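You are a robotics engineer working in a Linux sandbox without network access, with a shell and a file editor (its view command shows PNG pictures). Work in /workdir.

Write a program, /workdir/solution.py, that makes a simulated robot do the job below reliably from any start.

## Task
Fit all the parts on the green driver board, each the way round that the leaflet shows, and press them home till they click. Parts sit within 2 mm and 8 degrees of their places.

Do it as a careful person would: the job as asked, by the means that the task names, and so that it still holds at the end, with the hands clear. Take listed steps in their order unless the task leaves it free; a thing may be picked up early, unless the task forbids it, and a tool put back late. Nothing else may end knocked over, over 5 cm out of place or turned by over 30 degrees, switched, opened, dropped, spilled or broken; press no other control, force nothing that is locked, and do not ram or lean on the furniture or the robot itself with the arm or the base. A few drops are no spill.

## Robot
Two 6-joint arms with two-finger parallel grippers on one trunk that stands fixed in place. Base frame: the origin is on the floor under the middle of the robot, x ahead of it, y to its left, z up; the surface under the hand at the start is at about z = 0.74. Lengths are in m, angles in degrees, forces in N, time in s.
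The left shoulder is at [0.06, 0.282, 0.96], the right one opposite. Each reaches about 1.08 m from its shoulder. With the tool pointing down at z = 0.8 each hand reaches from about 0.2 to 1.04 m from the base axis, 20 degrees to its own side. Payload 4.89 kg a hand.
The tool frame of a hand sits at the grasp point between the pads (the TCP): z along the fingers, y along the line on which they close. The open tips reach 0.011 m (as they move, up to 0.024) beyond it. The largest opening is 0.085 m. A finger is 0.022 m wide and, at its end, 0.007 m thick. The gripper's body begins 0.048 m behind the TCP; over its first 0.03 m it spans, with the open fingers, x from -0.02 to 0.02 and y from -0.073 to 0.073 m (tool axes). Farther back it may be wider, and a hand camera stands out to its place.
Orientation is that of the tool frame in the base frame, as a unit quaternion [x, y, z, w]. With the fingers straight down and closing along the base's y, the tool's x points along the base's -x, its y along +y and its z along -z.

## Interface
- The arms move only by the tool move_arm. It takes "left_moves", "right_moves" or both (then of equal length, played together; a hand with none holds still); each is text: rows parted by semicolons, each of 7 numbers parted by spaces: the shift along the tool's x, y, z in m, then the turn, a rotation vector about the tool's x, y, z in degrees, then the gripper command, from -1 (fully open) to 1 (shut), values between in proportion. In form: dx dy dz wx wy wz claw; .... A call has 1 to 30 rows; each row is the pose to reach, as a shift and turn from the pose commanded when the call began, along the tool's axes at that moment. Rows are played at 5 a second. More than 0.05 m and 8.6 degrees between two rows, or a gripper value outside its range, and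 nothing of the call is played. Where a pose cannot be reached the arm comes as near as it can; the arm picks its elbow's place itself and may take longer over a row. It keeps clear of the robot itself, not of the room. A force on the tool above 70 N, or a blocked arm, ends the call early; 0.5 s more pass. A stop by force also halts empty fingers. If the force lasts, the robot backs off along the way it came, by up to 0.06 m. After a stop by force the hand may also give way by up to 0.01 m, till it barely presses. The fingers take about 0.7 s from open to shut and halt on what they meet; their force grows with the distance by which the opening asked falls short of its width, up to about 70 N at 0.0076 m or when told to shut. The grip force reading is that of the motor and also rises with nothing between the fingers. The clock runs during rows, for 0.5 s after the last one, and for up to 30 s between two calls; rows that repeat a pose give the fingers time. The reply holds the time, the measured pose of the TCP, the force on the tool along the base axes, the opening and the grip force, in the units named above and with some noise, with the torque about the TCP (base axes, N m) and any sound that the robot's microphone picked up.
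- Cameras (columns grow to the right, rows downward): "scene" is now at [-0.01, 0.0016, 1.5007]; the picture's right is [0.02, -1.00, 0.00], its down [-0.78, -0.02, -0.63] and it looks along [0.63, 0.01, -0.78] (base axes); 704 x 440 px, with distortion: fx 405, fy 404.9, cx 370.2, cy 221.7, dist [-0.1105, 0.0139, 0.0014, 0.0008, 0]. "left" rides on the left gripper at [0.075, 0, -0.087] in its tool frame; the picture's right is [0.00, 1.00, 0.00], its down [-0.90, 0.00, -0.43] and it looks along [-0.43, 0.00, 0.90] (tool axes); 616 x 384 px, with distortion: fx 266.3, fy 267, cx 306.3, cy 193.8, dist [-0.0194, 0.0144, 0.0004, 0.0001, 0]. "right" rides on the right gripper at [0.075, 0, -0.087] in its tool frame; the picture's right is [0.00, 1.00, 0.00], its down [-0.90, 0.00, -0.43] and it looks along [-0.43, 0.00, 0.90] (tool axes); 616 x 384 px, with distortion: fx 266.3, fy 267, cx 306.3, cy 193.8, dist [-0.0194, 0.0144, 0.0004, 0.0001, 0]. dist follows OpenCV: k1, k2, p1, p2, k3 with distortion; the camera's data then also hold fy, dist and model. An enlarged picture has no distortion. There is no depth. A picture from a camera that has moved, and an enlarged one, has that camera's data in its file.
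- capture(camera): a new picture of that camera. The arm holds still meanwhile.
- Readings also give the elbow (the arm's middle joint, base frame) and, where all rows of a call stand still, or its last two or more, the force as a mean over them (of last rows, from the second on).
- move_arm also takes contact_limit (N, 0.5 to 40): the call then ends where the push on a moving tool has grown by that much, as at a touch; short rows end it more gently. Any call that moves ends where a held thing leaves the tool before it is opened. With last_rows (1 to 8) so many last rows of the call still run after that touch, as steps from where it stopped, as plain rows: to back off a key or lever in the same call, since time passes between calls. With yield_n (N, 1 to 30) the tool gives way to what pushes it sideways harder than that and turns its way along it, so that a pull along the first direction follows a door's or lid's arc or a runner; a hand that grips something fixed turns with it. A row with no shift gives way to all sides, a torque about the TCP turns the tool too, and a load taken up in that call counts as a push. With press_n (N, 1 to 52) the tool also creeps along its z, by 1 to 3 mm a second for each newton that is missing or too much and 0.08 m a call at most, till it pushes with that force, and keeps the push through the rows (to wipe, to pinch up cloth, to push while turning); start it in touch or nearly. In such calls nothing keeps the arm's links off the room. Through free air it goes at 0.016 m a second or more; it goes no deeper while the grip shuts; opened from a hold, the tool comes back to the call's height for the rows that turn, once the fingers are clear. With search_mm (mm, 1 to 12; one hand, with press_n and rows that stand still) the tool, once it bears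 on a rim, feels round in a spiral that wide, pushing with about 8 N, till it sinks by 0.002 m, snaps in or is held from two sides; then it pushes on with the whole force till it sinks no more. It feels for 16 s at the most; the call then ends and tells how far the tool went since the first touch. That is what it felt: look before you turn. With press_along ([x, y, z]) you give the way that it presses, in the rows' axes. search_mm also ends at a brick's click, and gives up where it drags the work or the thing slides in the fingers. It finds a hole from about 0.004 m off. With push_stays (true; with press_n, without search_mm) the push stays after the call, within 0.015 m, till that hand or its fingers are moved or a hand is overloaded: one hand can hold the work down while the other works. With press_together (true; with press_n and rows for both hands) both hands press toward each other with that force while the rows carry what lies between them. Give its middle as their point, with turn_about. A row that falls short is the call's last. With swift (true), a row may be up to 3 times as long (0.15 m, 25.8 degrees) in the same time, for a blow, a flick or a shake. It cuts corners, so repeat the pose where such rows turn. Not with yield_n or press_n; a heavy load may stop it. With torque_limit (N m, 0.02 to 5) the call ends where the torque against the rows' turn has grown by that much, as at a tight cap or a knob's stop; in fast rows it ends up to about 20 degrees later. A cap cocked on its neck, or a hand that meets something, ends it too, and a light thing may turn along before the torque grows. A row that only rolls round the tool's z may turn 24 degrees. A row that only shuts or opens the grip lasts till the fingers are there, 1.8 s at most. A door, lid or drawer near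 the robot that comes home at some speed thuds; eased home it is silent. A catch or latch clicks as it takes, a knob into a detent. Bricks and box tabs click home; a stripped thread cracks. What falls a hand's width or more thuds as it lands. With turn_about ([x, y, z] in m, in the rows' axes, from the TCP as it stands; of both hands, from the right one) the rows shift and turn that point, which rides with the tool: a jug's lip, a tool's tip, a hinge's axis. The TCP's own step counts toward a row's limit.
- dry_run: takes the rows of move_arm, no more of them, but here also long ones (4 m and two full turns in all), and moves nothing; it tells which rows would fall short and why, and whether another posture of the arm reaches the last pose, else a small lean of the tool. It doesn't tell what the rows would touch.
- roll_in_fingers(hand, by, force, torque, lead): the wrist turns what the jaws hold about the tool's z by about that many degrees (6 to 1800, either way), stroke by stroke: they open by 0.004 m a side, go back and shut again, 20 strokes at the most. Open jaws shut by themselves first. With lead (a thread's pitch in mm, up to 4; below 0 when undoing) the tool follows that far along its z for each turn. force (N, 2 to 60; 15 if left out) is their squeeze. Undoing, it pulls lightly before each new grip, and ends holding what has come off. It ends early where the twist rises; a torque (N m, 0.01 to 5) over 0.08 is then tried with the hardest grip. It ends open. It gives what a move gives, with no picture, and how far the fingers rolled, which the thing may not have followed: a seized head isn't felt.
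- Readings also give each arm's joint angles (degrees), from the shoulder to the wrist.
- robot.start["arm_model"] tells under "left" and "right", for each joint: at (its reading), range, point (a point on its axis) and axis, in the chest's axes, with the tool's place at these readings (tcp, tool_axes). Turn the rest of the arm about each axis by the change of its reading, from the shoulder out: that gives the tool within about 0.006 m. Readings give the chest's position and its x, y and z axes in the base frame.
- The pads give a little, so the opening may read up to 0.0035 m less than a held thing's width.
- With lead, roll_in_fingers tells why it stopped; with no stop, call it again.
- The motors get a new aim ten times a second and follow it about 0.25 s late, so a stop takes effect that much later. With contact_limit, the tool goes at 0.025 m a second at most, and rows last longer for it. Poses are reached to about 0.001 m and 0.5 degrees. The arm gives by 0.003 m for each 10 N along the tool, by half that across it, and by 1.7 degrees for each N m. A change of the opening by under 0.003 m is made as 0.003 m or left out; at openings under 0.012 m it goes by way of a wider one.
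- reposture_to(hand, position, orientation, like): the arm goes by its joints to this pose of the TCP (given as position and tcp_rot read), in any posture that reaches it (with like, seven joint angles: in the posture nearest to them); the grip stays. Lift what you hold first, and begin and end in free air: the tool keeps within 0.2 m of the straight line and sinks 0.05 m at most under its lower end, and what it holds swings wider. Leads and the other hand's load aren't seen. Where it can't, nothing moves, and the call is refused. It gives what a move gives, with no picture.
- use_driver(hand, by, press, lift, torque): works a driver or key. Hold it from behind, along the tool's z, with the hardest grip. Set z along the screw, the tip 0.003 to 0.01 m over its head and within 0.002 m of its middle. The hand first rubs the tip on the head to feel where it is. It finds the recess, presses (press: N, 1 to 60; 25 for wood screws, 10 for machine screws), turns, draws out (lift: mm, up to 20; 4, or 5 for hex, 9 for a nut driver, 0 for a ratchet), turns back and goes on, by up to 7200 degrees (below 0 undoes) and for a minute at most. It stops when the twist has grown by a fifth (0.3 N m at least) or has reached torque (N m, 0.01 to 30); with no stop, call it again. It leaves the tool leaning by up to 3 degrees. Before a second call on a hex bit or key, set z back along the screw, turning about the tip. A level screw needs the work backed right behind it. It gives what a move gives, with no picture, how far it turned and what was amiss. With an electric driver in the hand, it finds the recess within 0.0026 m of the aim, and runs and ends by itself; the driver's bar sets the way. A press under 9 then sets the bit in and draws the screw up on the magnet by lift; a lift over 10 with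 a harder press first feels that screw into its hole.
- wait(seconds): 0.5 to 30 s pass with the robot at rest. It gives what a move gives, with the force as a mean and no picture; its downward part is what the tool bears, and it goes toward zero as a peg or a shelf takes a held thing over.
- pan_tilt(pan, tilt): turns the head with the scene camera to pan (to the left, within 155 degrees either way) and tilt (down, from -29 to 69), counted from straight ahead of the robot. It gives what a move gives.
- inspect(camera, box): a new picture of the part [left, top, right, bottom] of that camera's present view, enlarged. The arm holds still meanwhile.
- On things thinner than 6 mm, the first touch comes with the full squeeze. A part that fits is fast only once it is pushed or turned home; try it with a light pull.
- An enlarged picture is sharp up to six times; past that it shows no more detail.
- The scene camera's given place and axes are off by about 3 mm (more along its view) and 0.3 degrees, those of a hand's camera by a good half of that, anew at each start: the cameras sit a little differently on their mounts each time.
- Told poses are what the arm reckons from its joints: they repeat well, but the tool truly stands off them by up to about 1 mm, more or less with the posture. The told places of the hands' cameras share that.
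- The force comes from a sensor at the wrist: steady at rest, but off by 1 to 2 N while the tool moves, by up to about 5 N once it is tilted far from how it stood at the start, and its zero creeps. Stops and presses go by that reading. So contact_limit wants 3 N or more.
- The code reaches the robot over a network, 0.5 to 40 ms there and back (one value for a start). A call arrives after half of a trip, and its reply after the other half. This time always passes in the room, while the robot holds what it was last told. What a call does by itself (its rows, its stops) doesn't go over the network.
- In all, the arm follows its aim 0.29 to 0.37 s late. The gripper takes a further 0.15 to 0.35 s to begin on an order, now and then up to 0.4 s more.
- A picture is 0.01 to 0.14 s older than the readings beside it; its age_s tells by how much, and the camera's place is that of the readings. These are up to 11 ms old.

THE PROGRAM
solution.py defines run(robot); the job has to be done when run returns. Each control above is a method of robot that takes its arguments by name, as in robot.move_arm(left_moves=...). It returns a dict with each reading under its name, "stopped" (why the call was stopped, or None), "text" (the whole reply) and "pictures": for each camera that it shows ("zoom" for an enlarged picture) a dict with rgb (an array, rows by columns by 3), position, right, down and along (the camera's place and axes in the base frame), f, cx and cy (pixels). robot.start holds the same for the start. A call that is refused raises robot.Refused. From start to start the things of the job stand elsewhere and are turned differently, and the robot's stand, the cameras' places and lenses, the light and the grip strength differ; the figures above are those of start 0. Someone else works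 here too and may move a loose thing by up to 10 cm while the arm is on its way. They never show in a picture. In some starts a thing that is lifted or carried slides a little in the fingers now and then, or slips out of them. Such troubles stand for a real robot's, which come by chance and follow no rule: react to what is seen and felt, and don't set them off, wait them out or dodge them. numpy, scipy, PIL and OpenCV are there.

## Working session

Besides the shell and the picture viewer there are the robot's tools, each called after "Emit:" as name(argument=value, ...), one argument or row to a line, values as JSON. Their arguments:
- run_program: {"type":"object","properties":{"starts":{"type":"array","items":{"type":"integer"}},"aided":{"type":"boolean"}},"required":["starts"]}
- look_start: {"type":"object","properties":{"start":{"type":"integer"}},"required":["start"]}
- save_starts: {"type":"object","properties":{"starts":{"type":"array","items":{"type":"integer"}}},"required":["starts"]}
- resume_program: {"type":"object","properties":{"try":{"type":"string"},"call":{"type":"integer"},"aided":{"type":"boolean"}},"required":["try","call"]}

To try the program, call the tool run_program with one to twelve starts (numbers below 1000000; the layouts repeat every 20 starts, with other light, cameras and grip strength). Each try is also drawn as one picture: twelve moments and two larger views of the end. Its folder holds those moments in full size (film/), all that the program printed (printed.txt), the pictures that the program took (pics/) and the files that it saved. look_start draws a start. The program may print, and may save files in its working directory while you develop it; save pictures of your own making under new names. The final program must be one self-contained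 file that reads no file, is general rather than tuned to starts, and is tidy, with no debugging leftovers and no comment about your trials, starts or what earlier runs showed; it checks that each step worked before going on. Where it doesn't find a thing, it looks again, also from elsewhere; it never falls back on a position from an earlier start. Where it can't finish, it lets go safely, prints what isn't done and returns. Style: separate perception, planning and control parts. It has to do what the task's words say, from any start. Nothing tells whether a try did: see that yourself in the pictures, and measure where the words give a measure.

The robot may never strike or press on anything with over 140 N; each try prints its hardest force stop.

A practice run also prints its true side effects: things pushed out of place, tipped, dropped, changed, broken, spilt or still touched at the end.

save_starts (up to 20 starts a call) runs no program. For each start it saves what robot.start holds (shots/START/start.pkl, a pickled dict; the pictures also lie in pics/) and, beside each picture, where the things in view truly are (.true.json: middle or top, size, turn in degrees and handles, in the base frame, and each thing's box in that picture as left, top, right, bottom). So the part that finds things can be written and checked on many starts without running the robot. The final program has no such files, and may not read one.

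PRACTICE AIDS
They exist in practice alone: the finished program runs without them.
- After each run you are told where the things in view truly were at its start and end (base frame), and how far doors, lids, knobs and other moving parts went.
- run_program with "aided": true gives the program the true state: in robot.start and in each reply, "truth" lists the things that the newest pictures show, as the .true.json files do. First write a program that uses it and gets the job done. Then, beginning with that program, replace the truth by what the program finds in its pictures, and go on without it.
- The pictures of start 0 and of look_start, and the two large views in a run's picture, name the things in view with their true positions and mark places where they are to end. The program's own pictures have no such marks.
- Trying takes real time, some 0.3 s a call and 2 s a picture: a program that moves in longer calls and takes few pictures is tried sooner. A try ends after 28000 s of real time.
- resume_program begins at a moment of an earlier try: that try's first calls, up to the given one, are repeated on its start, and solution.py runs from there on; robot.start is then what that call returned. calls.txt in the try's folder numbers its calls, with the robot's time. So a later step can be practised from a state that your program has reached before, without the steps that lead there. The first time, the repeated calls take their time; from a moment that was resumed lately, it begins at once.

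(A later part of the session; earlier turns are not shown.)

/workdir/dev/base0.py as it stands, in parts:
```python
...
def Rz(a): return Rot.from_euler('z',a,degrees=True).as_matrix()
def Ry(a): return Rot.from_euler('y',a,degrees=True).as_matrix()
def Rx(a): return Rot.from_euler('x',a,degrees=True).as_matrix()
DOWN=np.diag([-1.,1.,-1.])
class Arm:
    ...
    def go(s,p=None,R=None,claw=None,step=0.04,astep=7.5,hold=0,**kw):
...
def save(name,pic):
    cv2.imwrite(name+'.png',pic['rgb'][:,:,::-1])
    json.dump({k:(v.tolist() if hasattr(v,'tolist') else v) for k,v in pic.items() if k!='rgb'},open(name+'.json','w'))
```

View /workdir/tmp/a.png

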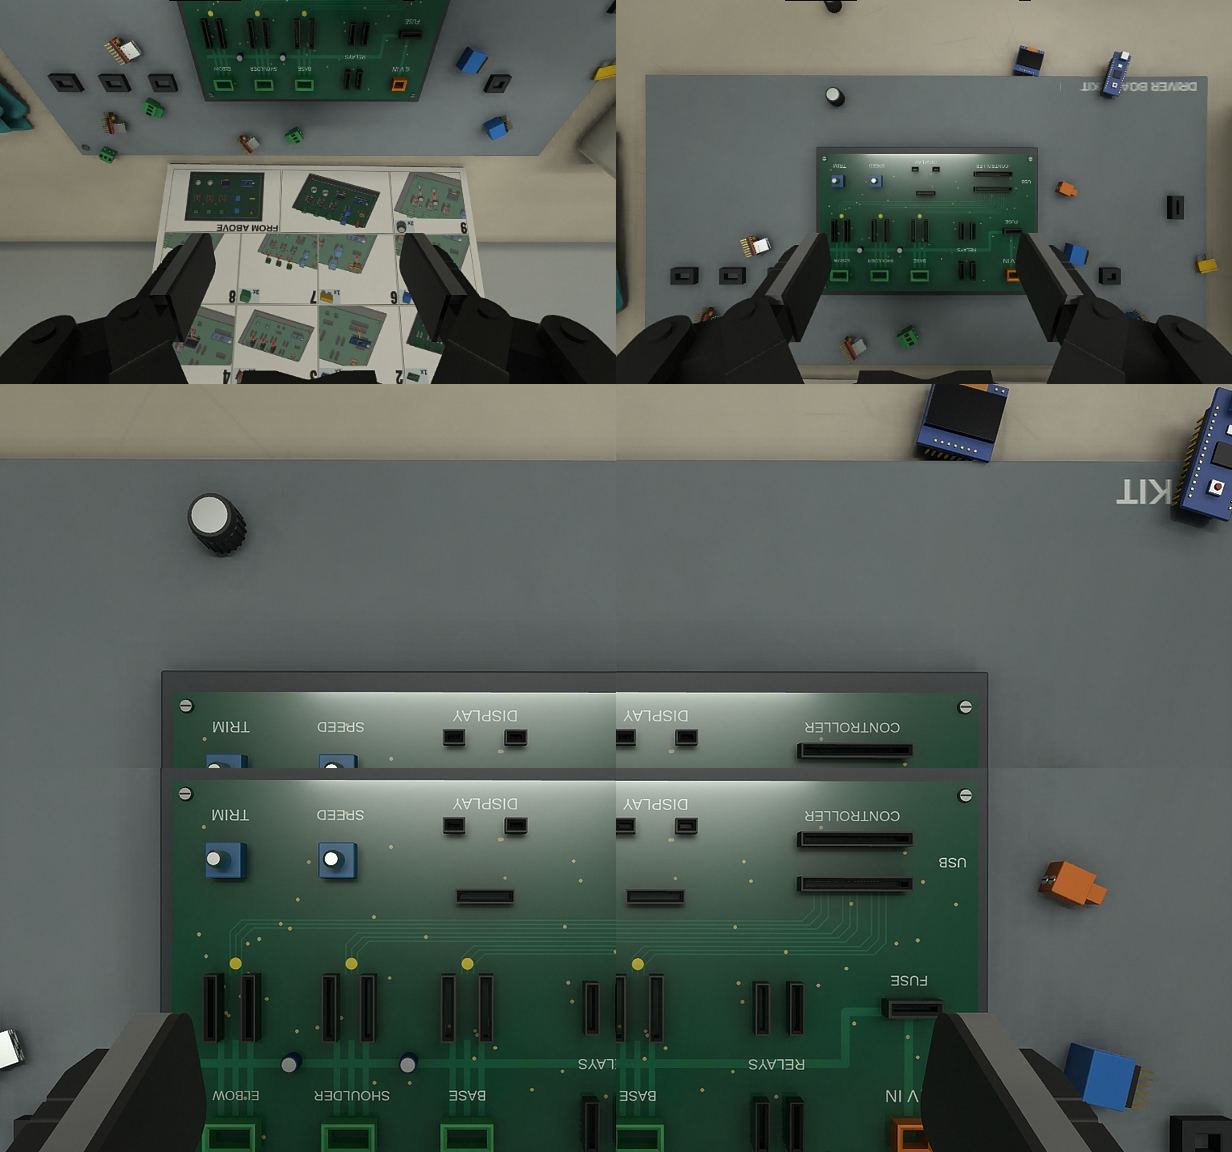

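View /workdir/tmp/b.png

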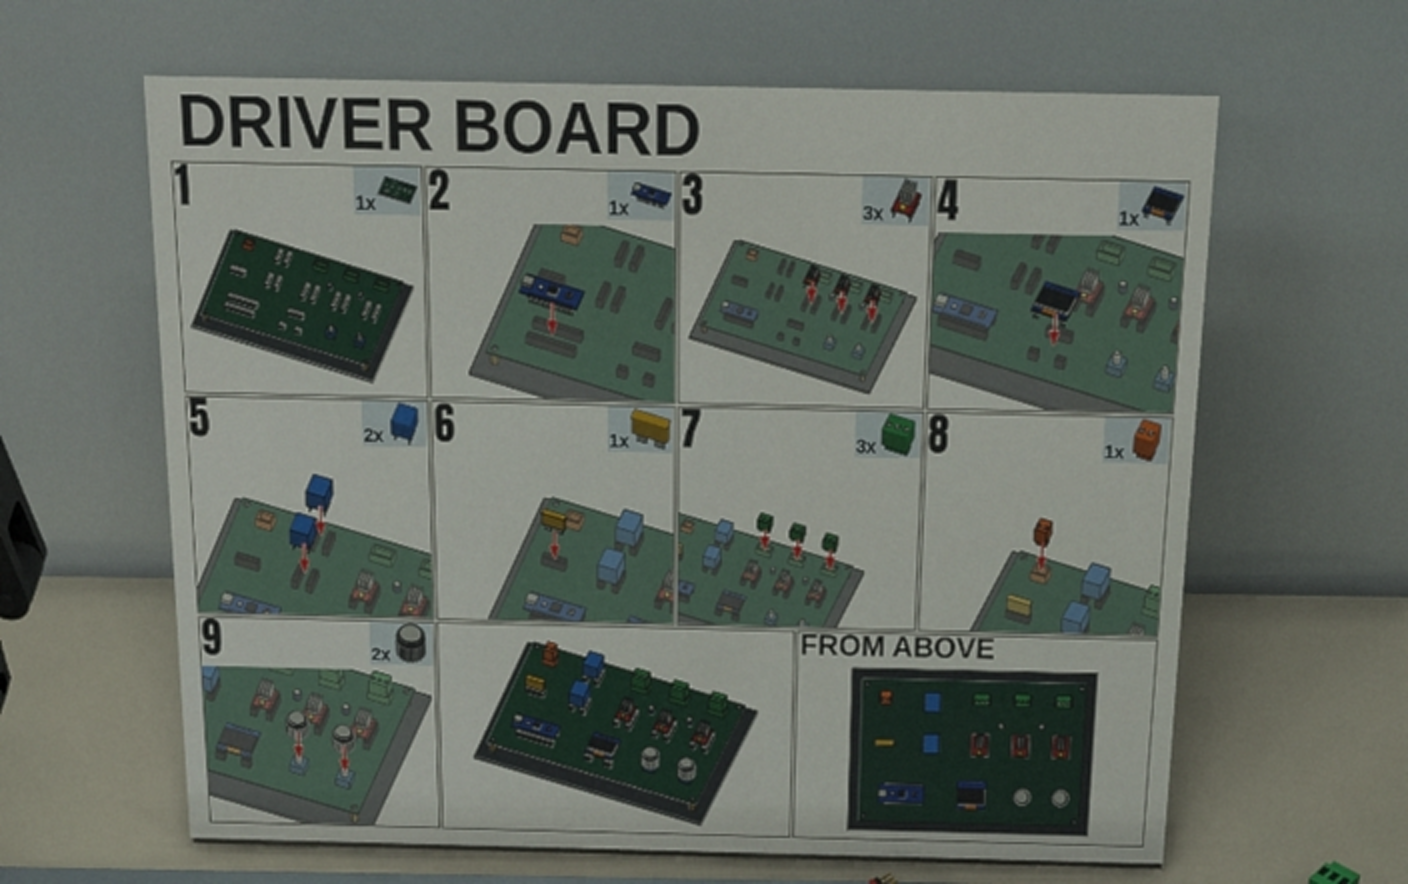

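```bash
cd /workdir && cat >> dev/base0.py <<'EOF'
CAM_T=np.array([0.075,0,-0.087])
def cam_tool_R():
    a=np.radians(25.5); return np.array([[0,-np.cos(a),-np.sin(a)],[1,0,0],[0,-np.sin(a),np.cos(a)]])
def look_pose(target,dist,yaw,lean,roll=0):
    """tool pose with the camera's axis through target; lean = forward lean of the camera axis from straight down"""
    R=Rz(yaw)@Rx(roll)@Ry(25.5-lean)@DOWN
    along=R@cam_tool_R()[:,2]
    return np.array(target)-along*dist-R@CAM_T,R
def zoom_at(robot,arm,target,w=103):
    Rc=arm.R@cam_tool_R(); c=Rc.T@(np.array(target)-(arm.p+arm.R@CAM_T))
    u=306.3+266.3*c[0]/c[2]; v=193.8+267*c[1]/c[2]; h=w*384/616
    box=[int(u-w/2),int(v-h/2),int(u-w/2)+w,int(v-h/2)+int(h)]
    return robot.inspect(camera=arm.side,box=box)['pictures']['zoom']
EOF
cat > dev/e2.py <<'EOF'
def run(robot):
    L=Arm(robot,'left'); R=Arm(robot,'right')
    rep=R.go([0.45,-0.4,1.05])
    p,Rr=look_pose([0.875,0.055,0.82],0.25,0,55)
    L.go(p+[0,0,0.03],Rr); L.go(p,Rr)
    print(L.p,p,L.q)
    rep=robot.capture(camera='left')
    for y in (-0.05,0.05,0.15):
        for x,z in ((0.85,0.775),(0.88,0.83),(0.91,0.885)):
            zoom_at(robot,L,[x,y,z],130)
    # board close-ups
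    for y in (0.135,0.055,-0.025):
        for x in (0.615,0.665,0.71):
            p,Rr=look_pose([x,y,0.77],0.2,0,0)
            L.go(p,Rr,hold=1); zoom_at(robot,L,[x,y,0.77],120)
EOF
cat dev/base0.py dev/e2.py > solution.py
```

```text
(no output)
```

Emit:
run_program(
  starts=[0],
)

```text
start 0: the program ran to its end; ended at 19 s after 31 calls; force stops 0; side effects: none; picture: runs/004_start0/film.png
truly, at the start (base frame, m): controller module middle [0.502, 0.258, 0.755], turned -17.0 degrees; red driver module middle [0.685, -0.128, 0.755], turned 110.0 degrees; red driver module middle [0.794, -0.024, 0.755], turned 119.0 degrees; red driver module middle [0.766, -0.179, 0.755], turned 72.0 degrees; display module middle [0.484, 0.167, 0.746], turned -105.0 degrees; blue relay middle [0.696, 0.218, 0.756], turned 76.0 degrees; blue relay middle [0.77, 0.28, 0.756], turned 128.0 degrees; yellow blade fuse middle [0.705, 0.36, 0.75], turned 103.0 degrees; green terminal plug middle [0.749, -0.125, 0.754], turned -36.0 degrees; green terminal plug middle [0.786, 0.034, 0.754], turned -151.0 degrees; green terminal plug middle [0.816, -0.214, 0.754], turned -129.0 degrees; orange terminal plug middle [0.626, 0.207, 0.753], turned 66.0 degrees; black knob middle [0.527, -0.044, 0.755], turned -117.0 degrees; black knob middle [0.419, -0.05, 0.747], turned 174.0 degrees; teal t-shirt middle [0.655, 0.529, 0.779], its own corners (two of the hem, then the upper outer ends) [[0.65, 0.449, 0.746], [0.632, 0.524, 0.745], [0.753, 0.546, 0.745], [0.582, 0.468, 0.747]], the middle of its top edge [0.708, 0.621, 0.746], 17% lying open; white basket middle [0.665, 0.52, 0.78], turned 0.0 degrees
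truly, at the end (base frame, m): red driver module middle [0.685, -0.128, 0.755], turned 110.0 degrees; red driver module middle [0.794, -0.024, 0.755], turned 119.0 degrees; red driver module middle [0.766, -0.179, 0.755], turned 72.0 degrees; display module middle [0.484, 0.167, 0.746], turned -105.0 degrees; blue relay middle [0.77, 0.28, 0.756], turned 128.0 degrees; green terminal plug middle [0.749, -0.125, 0.754], turned -36.0 degrees; green terminal plug middle [0.786, 0.034, 0.754], turned -151.0 degrees; green terminal plug middle [0.816, -0.214, 0.754], turned -129.0 degrees; black knob middle [0.527, -0.044, 0.755], turned -117.0 degrees; black knob middle [0.419, -0.05, 0.747], turned 174.0 degrees; green driver board middle [0.66, 0.055, 0.767], turned -90.0 degrees; grey work board middle [0.66, 0.055, 0.747], turned -90.0 degrees; driver board leaflet middle [0.935, 0.064, 0.873], turned -91.0 degrees; folded teal t-shirt middle [0.666, -0.387, 0.771], turned -89.0 degrees; folded teal t-shirt middle [0.668, -0.383, 0.75], turned -91.0 degrees
[0.7781 0.0547 0.9238] [0.77832952 0.055      0.92460493] [20.3, 38.7, 0.0, 82.7, 149.2, 99.8, 18.0]
```

```bash
cd /workdir; cat > dev/mont.py <<'EOF'
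import sys,glob,cv2,numpy as np
# mont.py out cols scale rot files...
out,cols,sc,rot=sys.argv[1],int(sys.argv[2]),float(sys.argv[3]),int(sys.argv[4])
ims=[]
for f in sys.argv[5:]:
    im=cv2.imread(f)
    if rot: im=im[::-1,::-1].copy()
    s=min(616/im.shape[1],386/im.shape[0])*sc
    im=cv2.resize(im,None,fx=s,fy=s,interpolation=cv2.INTER_AREA if s<1 else cv2.INTER_CUBIC)
    c=np.zeros((int(388*sc),int(618*sc),3),np.uint8); c[:im.shape[0],:im.shape[1]]=im[:c.shape[0],:c.shape[1]]
    cv2.putText(c,f.split('/')[-1][:-4],(3,14),0,0.45,(0,255,255),1); ims.append(c)
while len(ims)%cols: ims.append(ims[0]*0)
cv2.imwrite(out,np.vstack([np.hstack(ims[i:i+cols]) for i in range(0,len(ims),cols)]))
EOF
ls runs/004_start0/pics/*zoom.png; P=runs/004_start0/pics; F=($(ls $P/*zoom.png)); python3 dev/mont.py tmp/a.png 3 1 1 ${F[8]} ${F[5]} ${F[2]} ${F[7]} ${F[4]} ${F[1]} ${F[6]} ${F[3]} ${F[0]};  python3 dev/mont.py tmp/b.png 3 1 1 ${F[11]} ${F[14]} ${F[17]} ${F[10]} ${F[13]} ${F[16]} ${F[9]} ${F[12]} ${F[15]}
```

```text
runs/004_start0/pics/006_zoom.png
runs/004_start0/pics/007_zoom.png
runs/004_start0/pics/008_zoom.png
runs/004_start0/pics/009_zoom.png
runs/004_start0/pics/010_zoom.png
runs/004_start0/pics/011_zoom.png
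runs/004_start0/pics/012_zoom.png
runs/004_start0/pics/013_zoom.png
runs/004_start0/pics/014_zoom.png
runs/004_start0/pics/016_zoom.png
runs/004_start0/pics/018_zoom.png
runs/004_start0/pics/021_zoom.png
runs/004_start0/pics/023_zoom.png
runs/004_start0/pics/025_zoom.png
runs/004_start0/pics/027_zoom.png
runs/004_start0/pics/030_zoom.png
runs/004_start0/pics/032_zoom.png
runs/004_start0/pics/034_zoom.png
```

View /workdir/tmp/a.png

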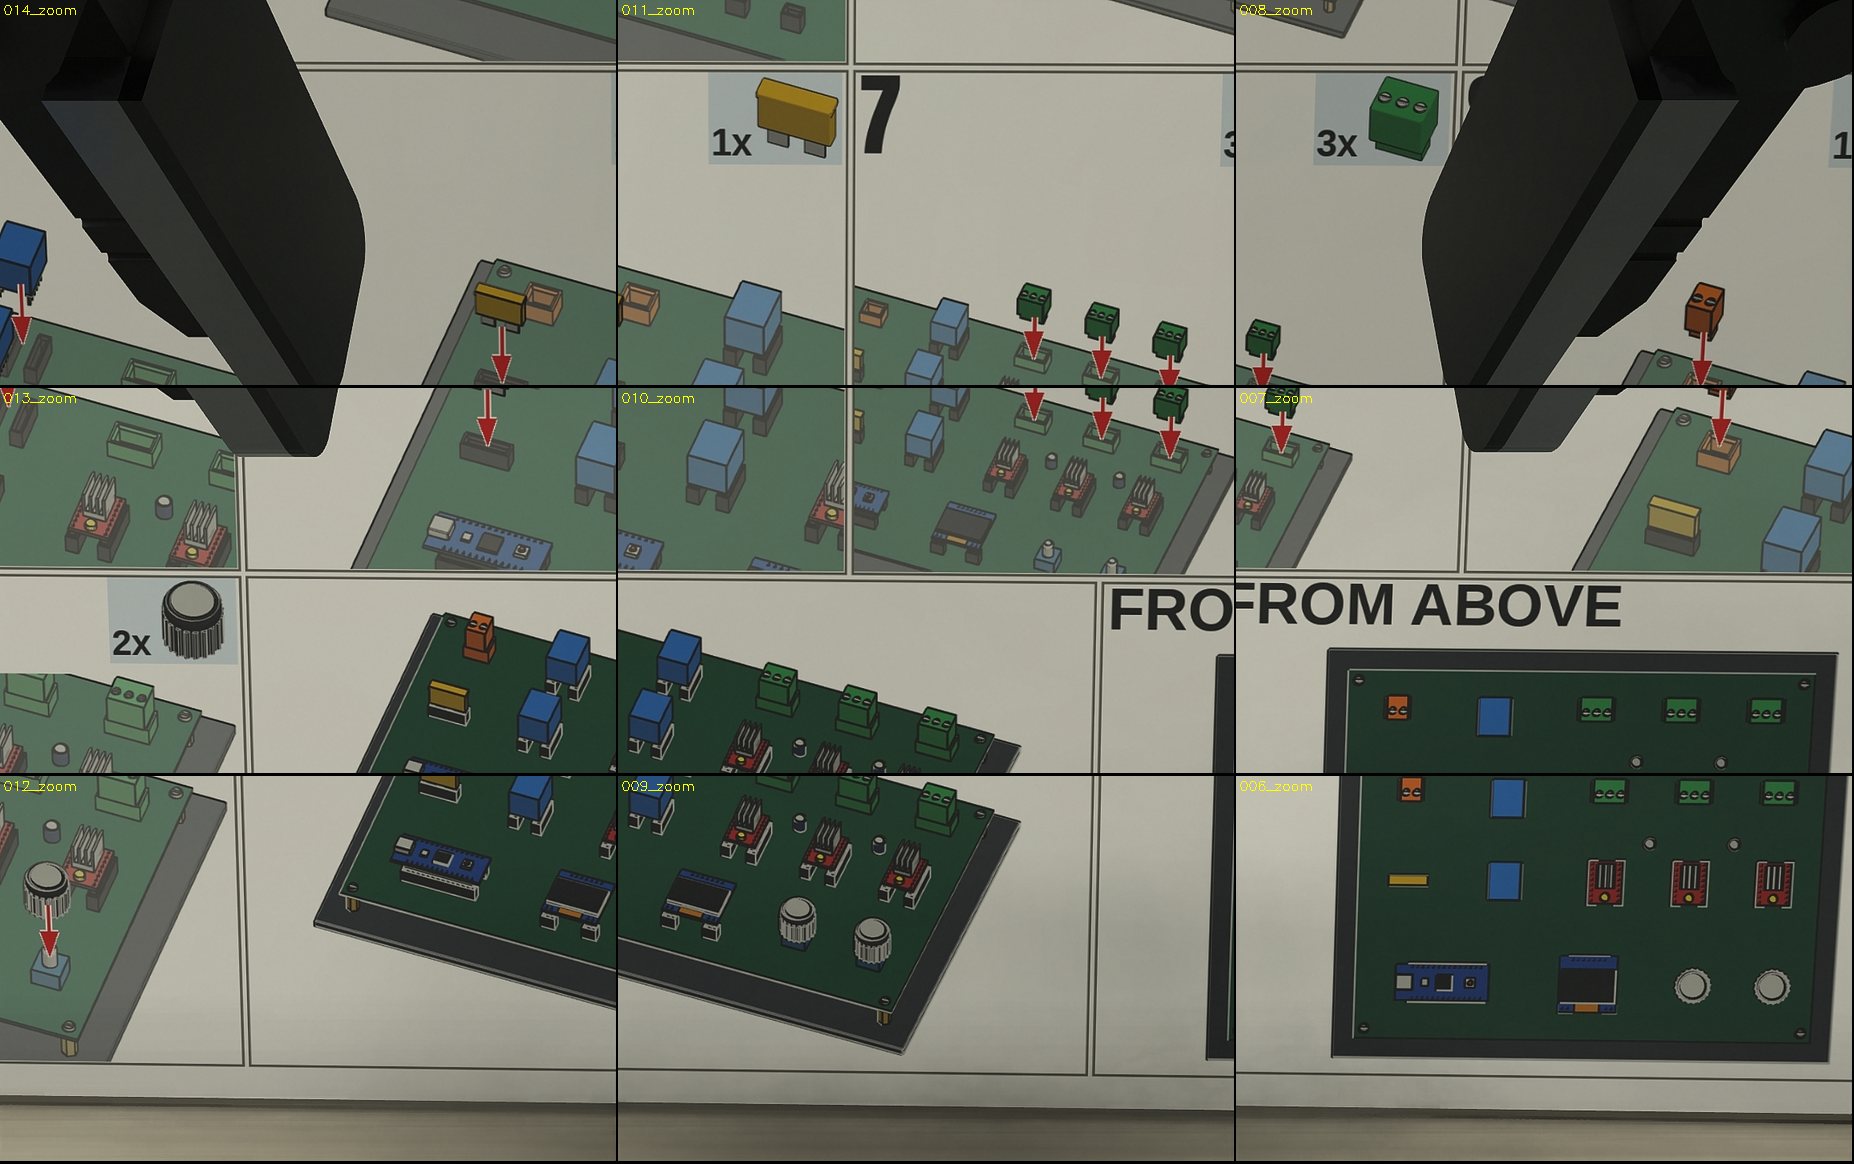

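View /workdir/tmp/b.png

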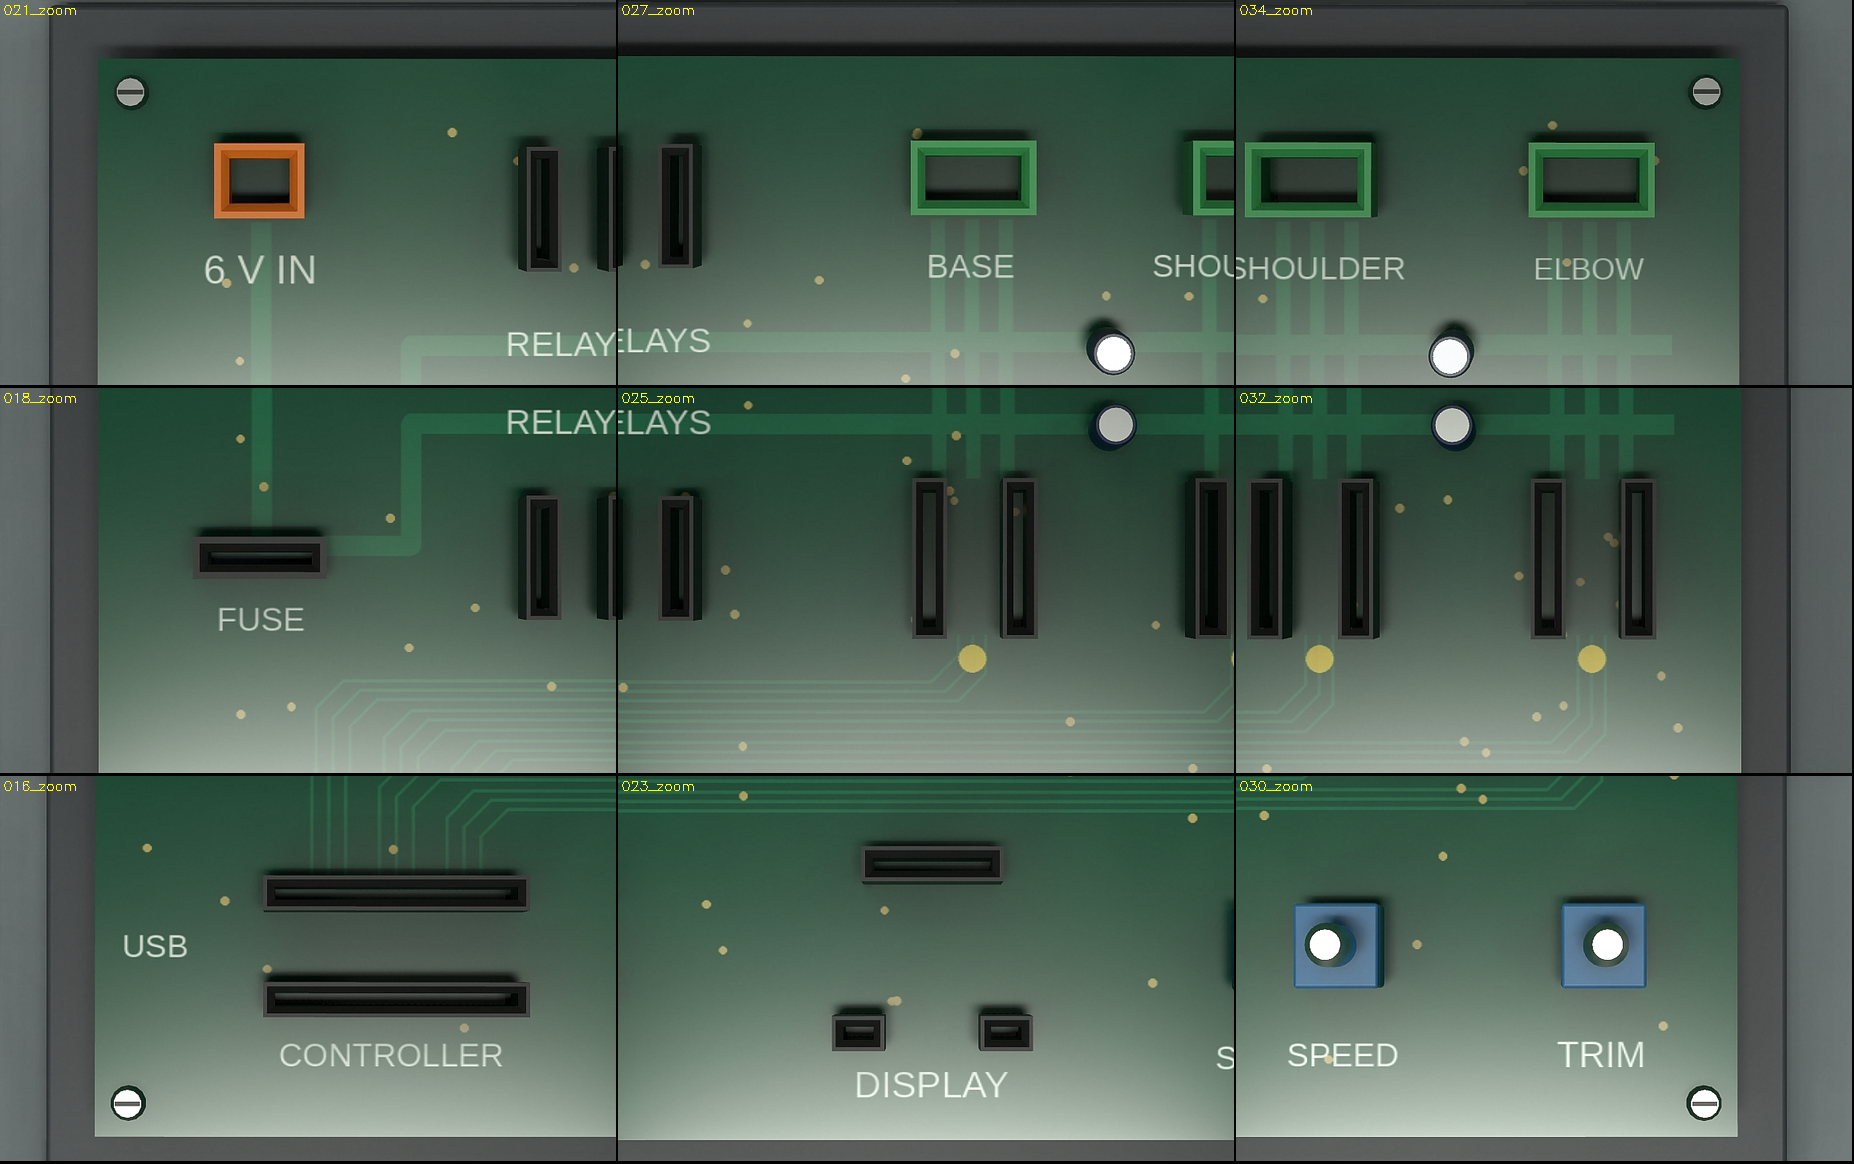

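```bash
cd /workdir && cat > dev/e3.py <<'EOF'
def run(robot):
    L=Arm(robot,'left'); R=Arm(robot,'right')
    rep=R.go([0.45,-0.45,1.05])
    def views(A,name,t,vs):
        for yaw,lean in vs:
            p,Rr=look_pose(t,0.18,yaw,lean)
            A.go([A.cp[0],A.cp[1],max(A.cp[2],0.88)])
            A.go([p[0],p[1],0.88],Rr)
            A.go(p,Rr,hold=2); pic=zoom_at(robot,A,t,100); save(f'v_{name}_{yaw}_{lean}',pic)
            if np.linalg.norm(A.p-p)>0.003: print(name,yaw,lean,A.p,p,A.q)
    V=[(0,0),(0,58),(-70,58),(-140,58),(-70,25),(70,58),(140,58),(70,25)]
    views(L,'ctrl',[0.502,0.258,0.755],V)
    views(L,'disp',[0.484,0.167,0.746],V)
    views(L,'orange',[0.626,0.207,0.753],V)
    views(L,'relay',[0.696,0.218,0.756],V)
    views(L,'fuse',[0.705,0.36,0.75],[(0,0),(0,58),(70,58),(70,25),(140,50)])
    L.go(L.cp+[0,0,0.15]); L.go([0.45,0.45,1.05],DOWN)
    views(R,'red',[0.685,-0.128,0.755],V)
    views(R,'green',[0.749,-0.125,0.754],V)
    views(R,'red2',[0.766,-0.179,0.755],V)
    views(R,'green2',[0.816,-0.214,0.754],V[:5])
    views(R,'knob',[0.527,-0.044,0.755],V[:3])
EOF
cat dev/base0.py dev/e3.py > solution.py
```

```text
(no output)
```

Emit:
run_program(
  starts=[0],
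)

```text
start 0: the program crashed; ended at 378 s after 279 calls; force stops 0; side effects: none; picture: runs/005_start0/film.png
truly, at the start (base frame, m): controller module middle [0.502, 0.258, 0.755], turned -17.0 degrees; red driver module middle [0.685, -0.128, 0.755], turned 110.0 degrees; red driver module middle [0.794, -0.024, 0.755], turned 119.0 degrees; red driver module middle [0.766, -0.179, 0.755], turned 72.0 degrees; display module middle [0.484, 0.167, 0.746], turned -105.0 degrees; blue relay middle [0.696, 0.218, 0.756], turned 76.0 degrees; blue relay middle [0.77, 0.28, 0.756], turned 128.0 degrees; yellow blade fuse middle [0.705, 0.36, 0.75], turned 103.0 degrees; green terminal plug middle [0.749, -0.125, 0.754], turned -36.0 degrees; green terminal plug middle [0.786, 0.034, 0.754], turned -151.0 degrees; green terminal plug middle [0.816, -0.214, 0.754], turned -129.0 degrees; orange terminal plug middle [0.626, 0.207, 0.753], turned 66.0 degrees; black knob middle [0.527, -0.044, 0.755], turned -117.0 degrees; black knob middle [0.419, -0.05, 0.747], turned 174.0 degrees; teal t-shirt middle [0.655, 0.529, 0.779], its own corners (two of the hem, then the upper outer ends) [[0.65, 0.449, 0.746], [0.632, 0.524, 0.745], [0.753, 0.546, 0.745], [0.582, 0.468, 0.747]], the middle of its top edge [0.708, 0.621, 0.746], 17% lying open; white basket middle [0.665, 0.52, 0.78], turned 0.0 degrees
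truly, at the end (base frame, m): controller module middle [0.502, 0.258, 0.755], turned -17.0 degrees; red driver module middle [0.685, -0.128, 0.755], turned 110.0 degrees; red driver module middle [0.794, -0.024, 0.755], turned 119.0 degrees; red driver module middle [0.766, -0.179, 0.755], turned 72.0 degrees; display module middle [0.484, 0.167, 0.746], turned -105.0 degrees; blue relay middle [0.696, 0.218, 0.756], turned 76.0 degrees; blue relay middle [0.77, 0.28, 0.756], turned 128.0 degrees; yellow blade fuse middle [0.705, 0.36, 0.75], turned 103.0 degrees; green terminal plug middle [0.749, -0.125, 0.754], turned -36.0 degrees; green terminal plug middle [0.786, 0.034, 0.754], turned -151.0 degrees; green terminal plug middle [0.816, -0.214, 0.754], turned -129.0 degrees; orange terminal plug middle [0.626, 0.207, 0.753], turned 66.0 degrees; black knob middle [0.527, -0.044, 0.755], turned -117.0 degrees; black knob middle [0.419, -0.05, 0.747], turned 174.0 degrees; green driver board middle [0.66, 0.055, 0.767], turned -90.0 degrees; grey work board middle [0.66, 0.055, 0.747], turned -90.0 degrees
[ 0.7521 -0.1435  0.8168] [ 0.7514131  -0.13892283  0.81730788] [21.3, 46.9, 0.0, 81.4, 136.2, 121.7, 75.8]
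red2 -140 58 [ 0.8007 -0.1451  0.8173] [ 0.79867121 -0.1515856   0.81730788] [16.3, 74.4, 0.0, 16.7, 64.5, 108.8, 147.7]
red2 -70 25 [ 0.7746 -0.1776  0.83  ] [ 0.76537296 -0.17727721  0.83048422] [8.3, 44.7, 0.0, 74.4, 119.3, 89.5, 65.3]
red2 70 58 [ 0.7704 -0.2212  0.8168] [ 0.7514131  -0.21907717  0.81730788] [-5.4, 42.4, 0.0, 88.3, 132.1, 57.4, -88.0]
red2 140 58 [ 0.8134 -0.1987  0.8171] [ 0.79867121 -0.2064144   0.81730788] [1.8, 68.6, 0.0, 28.0, 67.8, 74.8, -155.3]
red2 70 25 [ 0.7754 -0.1812  0.83  ] [ 0.76537296 -0.18072279  0.83048422] [8.4, 44.7, 0.0, 74.4, 119.2, 90.4, -74.7]
green2 0 0 [ 0.8467 -0.1889  0.8236] [ 0.84623943 -0.214       0.82318675] [8.2, 74.5, 0.0, 14.0, 68.2, 94.1, -18.1]
green2 0 58 [ 0.7821 -0.2201  0.8099] [ 0.77335077 -0.214       0.81630788] [-0.6, 42.9, 0.0, 103.0, 179.4, 72.2, -21.2]
green2 -70 58 [ 0.7896 -0.1719  0.8138] [ 0.8014131  -0.17392283  0.81630788] [16.3, 46.9, 0.0, 86.5, 155.4, 114.7, 56.4]
green2 -140 58 [ 0.8371 -0.1626  0.8177] [ 0.84867121 -0.1865856   0.81630788] [15.2, 69.4, 0.0, 27.6, 80.2, 111.7, 132.5]
green2 -70 25 [ 0.8183 -0.2007  0.8271] [ 0.81537296 -0.21227721  0.82948422] [4.9, 47.6, 0.0, 70.7, 121.9, 85.5, 48.5]
knob 0 0 [ 0.5125 -0.1651  0.8053] [ 0.55723943 -0.044       0.82418675] [15.3, 29.0, 0.0, 103.4, 111.8, 91.9, -11.1]
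knob 0 58 [ 0.4475 -0.196   0.792 ] [ 0.48435077 -0.044       0.81730788] [3.7, 33.3, 0.0, 153.7, 221.8, 74.6, -17.2]
Traceback (most recent call last):
  File "solution.py", line 67, in run
    views(R,'knob',[0.527,-0.044,0.755],V[:3])
    ~~~~~^^^^^^^^^^^^^^^^^^^^^^^^^^^^^^^^^^^^^
  File "solution.py", line 54, in views
    A.go(p,Rr,hold=2); pic=zoom_at(robot,A,t,100); save(f'v_{name}_{yaw}_{lean}',pic)
                           ~~~~~~~^^^^^^^^^^^^^^^
  File "solution.py", line 45, in zoom_at
    return robot.inspect(camera=arm.side,box=box)['pictures']['zoom']
           ~~~~~~~~~~~~~^^^^^^^^^^^^^^^^^^^^^^^^^
Refused: 617 is not a number from 0 to 616
```

```bash
cd /workdir; head -20 runs/005_start0/printed.txt; P=runs/005_start0; ls $P | head -20;  python3 dev/mont.py tmp/a.png 3 1 0 $P/v_ctrl*.png $P/v_disp*.png;python3 dev/mont.py tmp/b.png 3 1 0 $P/v_red_*.png $P/v_green_*.png
```

```text
fuse 0 0 [0.7374 0.3617 0.8301] [0.73523943 0.36       0.81918675] [-5.0, 48.5, 0.0, 64.2, 88.0, 94.0, -3.2]
green -140 58 [ 0.7715 -0.0961  0.8167] [ 0.78167121 -0.0975856   0.81630788] [19.9, 73.1, 0.0, 19.3, 64.6, 107.2, 151.0]
green -70 25 [ 0.7457 -0.1292  0.8293] [ 0.74837296 -0.12327721  0.82948422] [12.4, 43.5, 0.0, 76.7, 120.4, 89.4, 69.3]
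green 70 58 [ 0.7415 -0.173   0.8157] [ 0.7344131  -0.16507717  0.81630788] [-1.4, 40.7, 0.0, 92.7, 137.2, 57.7, -83.5]
green 140 58 [ 0.7843 -0.1501  0.8165] [ 0.78167121 -0.1524144   0.81630788] [5.1, 64.0, 0.0, 37.6, 73.5, 73.1, -152.2]
green 70 25 [ 0.7463 -0.1326  0.8292] [ 0.74837296 -0.12672279  0.82948422] [12.5, 43.6, 0.0, 76.6, 120.2, 90.5, -70.9]
red2 0 0 [ 0.8045 -0.1721  0.8242] [ 0.79623943 -0.179       0.82418675] [9.1, 68.7, 0.0, 25.6, 69.1, 91.7, -3.6]
red2 0 58 [ 0.7338 -0.1893  0.8168] [ 0.72335077 -0.179       0.81730788] [6.9, 38.6, 0.0, 107.8, 179.2, 86.6, -5.2]
red2 -70 58 [ 0.7521 -0.1435  0.8168] [ 0.7514131  -0.13892283  0.81730788] [21.3, 46.9, 0.0, 81.4, 136.2, 121.7, 75.8]
red2 -140 58 [ 0.8007 -0.1451  0.8173] [ 0.79867121 -0.1515856   0.81730788] [16.3, 74.4, 0.0, 16.7, 64.5, 108.8, 147.7]
red2 -70 25 [ 0.7746 -0.1776  0.83  ] [ 0.76537296 -0.17727721  0.83048422] [8.3, 44.7, 0.0, 74.4, 119.3, 89.5, 65.3]
red2 70 58 [ 0.7704 -0.2212  0.8168] [ 0.7514131  -0.21907717  0.81730788] [-5.4, 42.4, 0.0, 88.3, 132.1, 57.4, -88.0]
red2 140 58 [ 0.8134 -0.1987  0.8171] [ 0.79867121 -0.2064144   0.81730788] [1.8, 68.6, 0.0, 28.0, 67.8, 74.8, -155.3]
red2 70 25 [ 0.7754 -0.1812  0.83  ] [ 0.76537296 -0.18072279  0.83048422] [8.4, 44.7, 0.0, 74.4, 119.2, 90.4, -74.7]
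green2 0 0 [ 0.8467 -0.1889  0.8236] [ 0.84623943 -0.214       0.82318675] [8.2, 74.5, 0.0, 14.0, 68.2, 94.1, -18.1]
green2 0 58 [ 0.7821 -0.2201  0.8099] [ 0.77335077 -0.214       0.81630788] [-0.6, 42.9, 0.0, 103.0, 179.4, 72.2, -21.2]
green2 -70 58 [ 0.7896 -0.1719  0.8138] [ 0.8014131  -0.17392283  0.81630788] [16.3, 46.9, 0.0, 86.5, 155.4, 114.7, 56.4]
green2 -140 58 [ 0.8371 -0.1626  0.8177] [ 0.84867121 -0.1865856   0.81630788] [15.2, 69.4, 0.0, 27.6, 80.2, 111.7, 132.5]
green2 -70 25 [ 0.8183 -0.2007  0.8271] [ 0.81537296 -0.21227721  0.82948422] [4.9, 47.6, 0.0, 70.7, 121.9, 85.5, 48.5]
knob 0 0 [ 0.5125 -0.1651  0.8053] [ 0.55723943 -0.044       0.82418675] [15.3, 29.0, 0.0, 103.4, 111.8, 91.9, -11.1]
calls.txt
film
film.png
pics
printed.txt
solution.py
v_ctrl_-140_58.json
v_ctrl_-140_58.png
v_ctrl_-70_25.json
v_ctrl_-70_25.png
v_ctrl_-70_58.json
v_ctrl_-70_58.png
v_ctrl_0_0.json
v_ctrl_0_0.png
v_ctrl_0_58.json
v_ctrl_0_58.png
v_ctrl_140_58.json
v_ctrl_140_58.png
v_ctrl_70_25.json
v_ctrl_70_25.png
```

View /workdir/tmp/a.png

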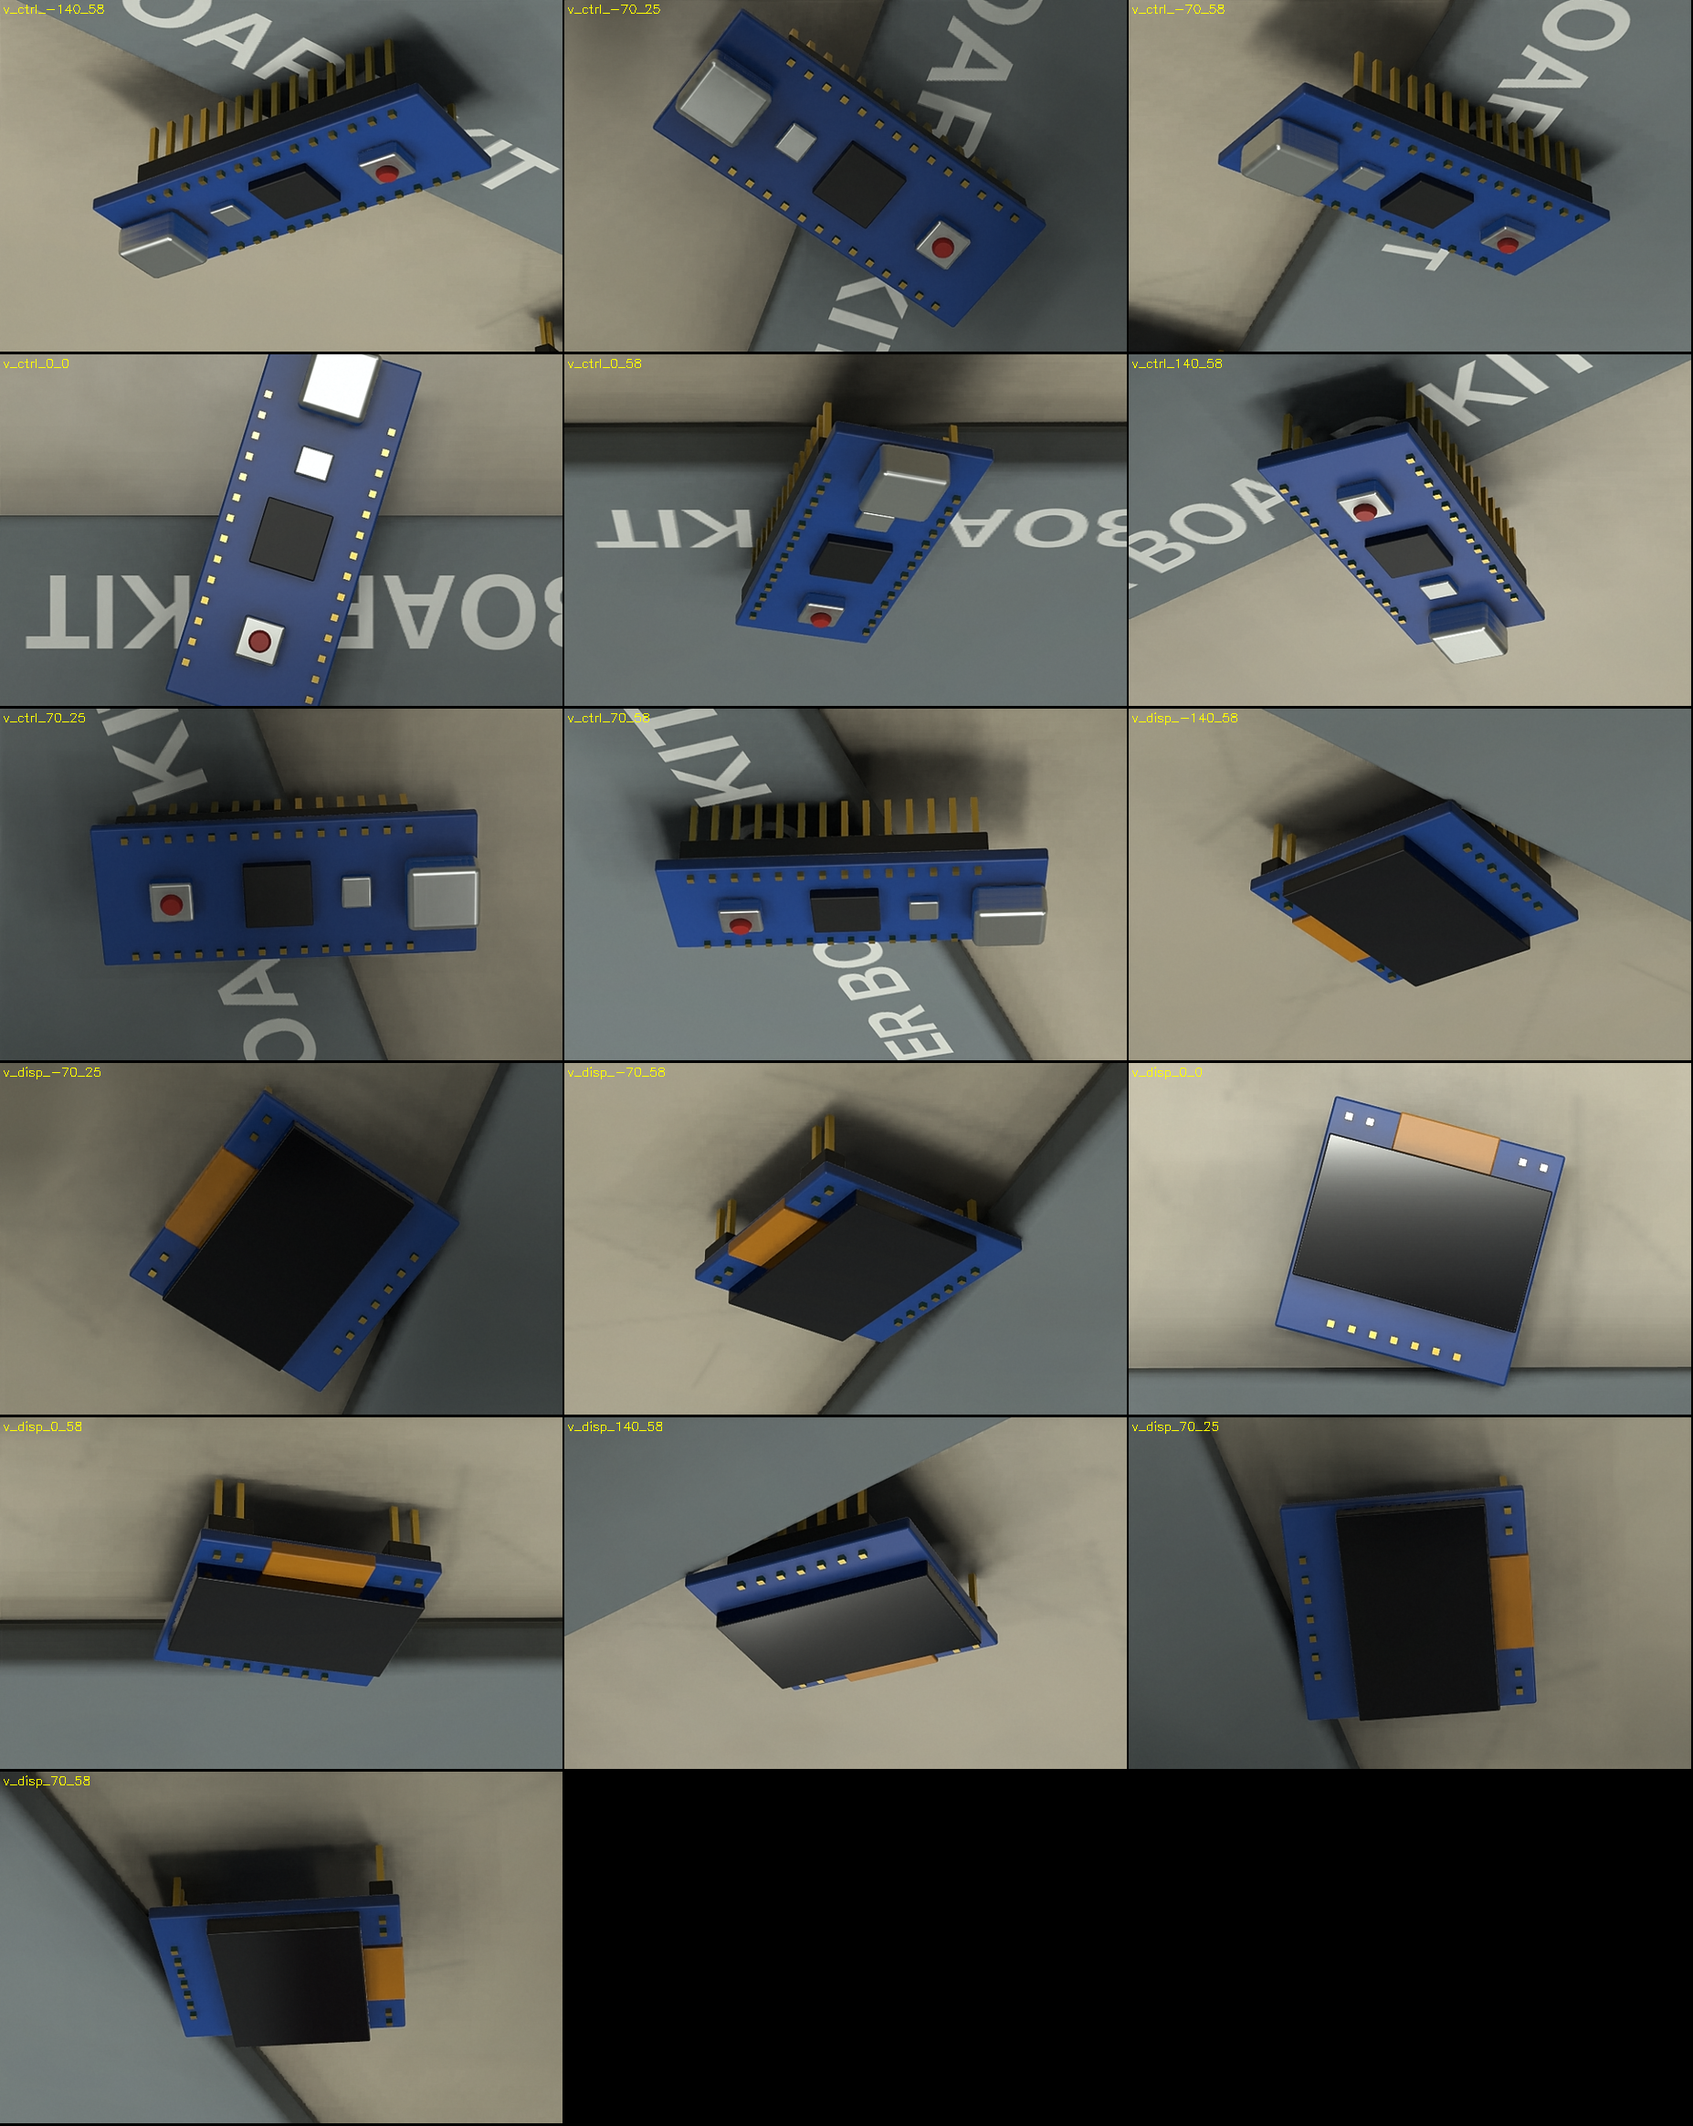

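```bash
cd /workdir && cat > dev/crop.py <<'EOF'
import sys,glob,cv2,numpy as np
# crop.py out cols size files...  (centre square, turned 180)
out,cols,sz=sys.argv[1],int(sys.argv[2]),int(sys.argv[3])
ims=[]
for f in sys.argv[4:]:
    im=cv2.imread(f)[::-1,::-1]; h,w=im.shape[:2]
    im=cv2.resize(im[h//2-170:h//2+170,w//2-170:w//2+170],(sz,sz),interpolation=cv2.INTER_AREA)
    im=(255*(im/255.)**0.75).astype(np.uint8)
    cv2.putText(im,f.split('/')[-1][:-4],(3,14),0,0.45,(0,255,255),1); ims.append(im)
while len(ims)%cols: ims.append(ims[0]*0)
cv2.imwrite(out,np.vstack([np.hstack(ims[i:i+cols]) for i in range(0,len(ims),cols)]))
EOF
P=runs/005_start0; python3 dev/crop.py tmp/a.png 6 300 $P/v_orange*.png $P/v_relay*.png $P/v_fuse*.png $P/v_knob*.png; python3 dev/crop.py tmp/b.png 6 300 $P/v_red_*.png $P/v_green_*.png $P/v_red2*
```

```text
Traceback (most recent call last):
  File "/workdir/dev/crop.py", line 6, in <module>
    im=cv2.imread(f)[::-1,::-1]; h,w=im.shape[:2]
       ~~~~~~~~~~~~~^^^^^^^^^^^
TypeError: 'NoneType' object is not subscriptable
```

```bash
cd /workdir && P=runs/005_start0; python3 dev/crop.py tmp/b.png 6 300 $P/v_red_*.png $P/v_green_*.png $P/v_red2*.png
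```

```text
(no output)
```

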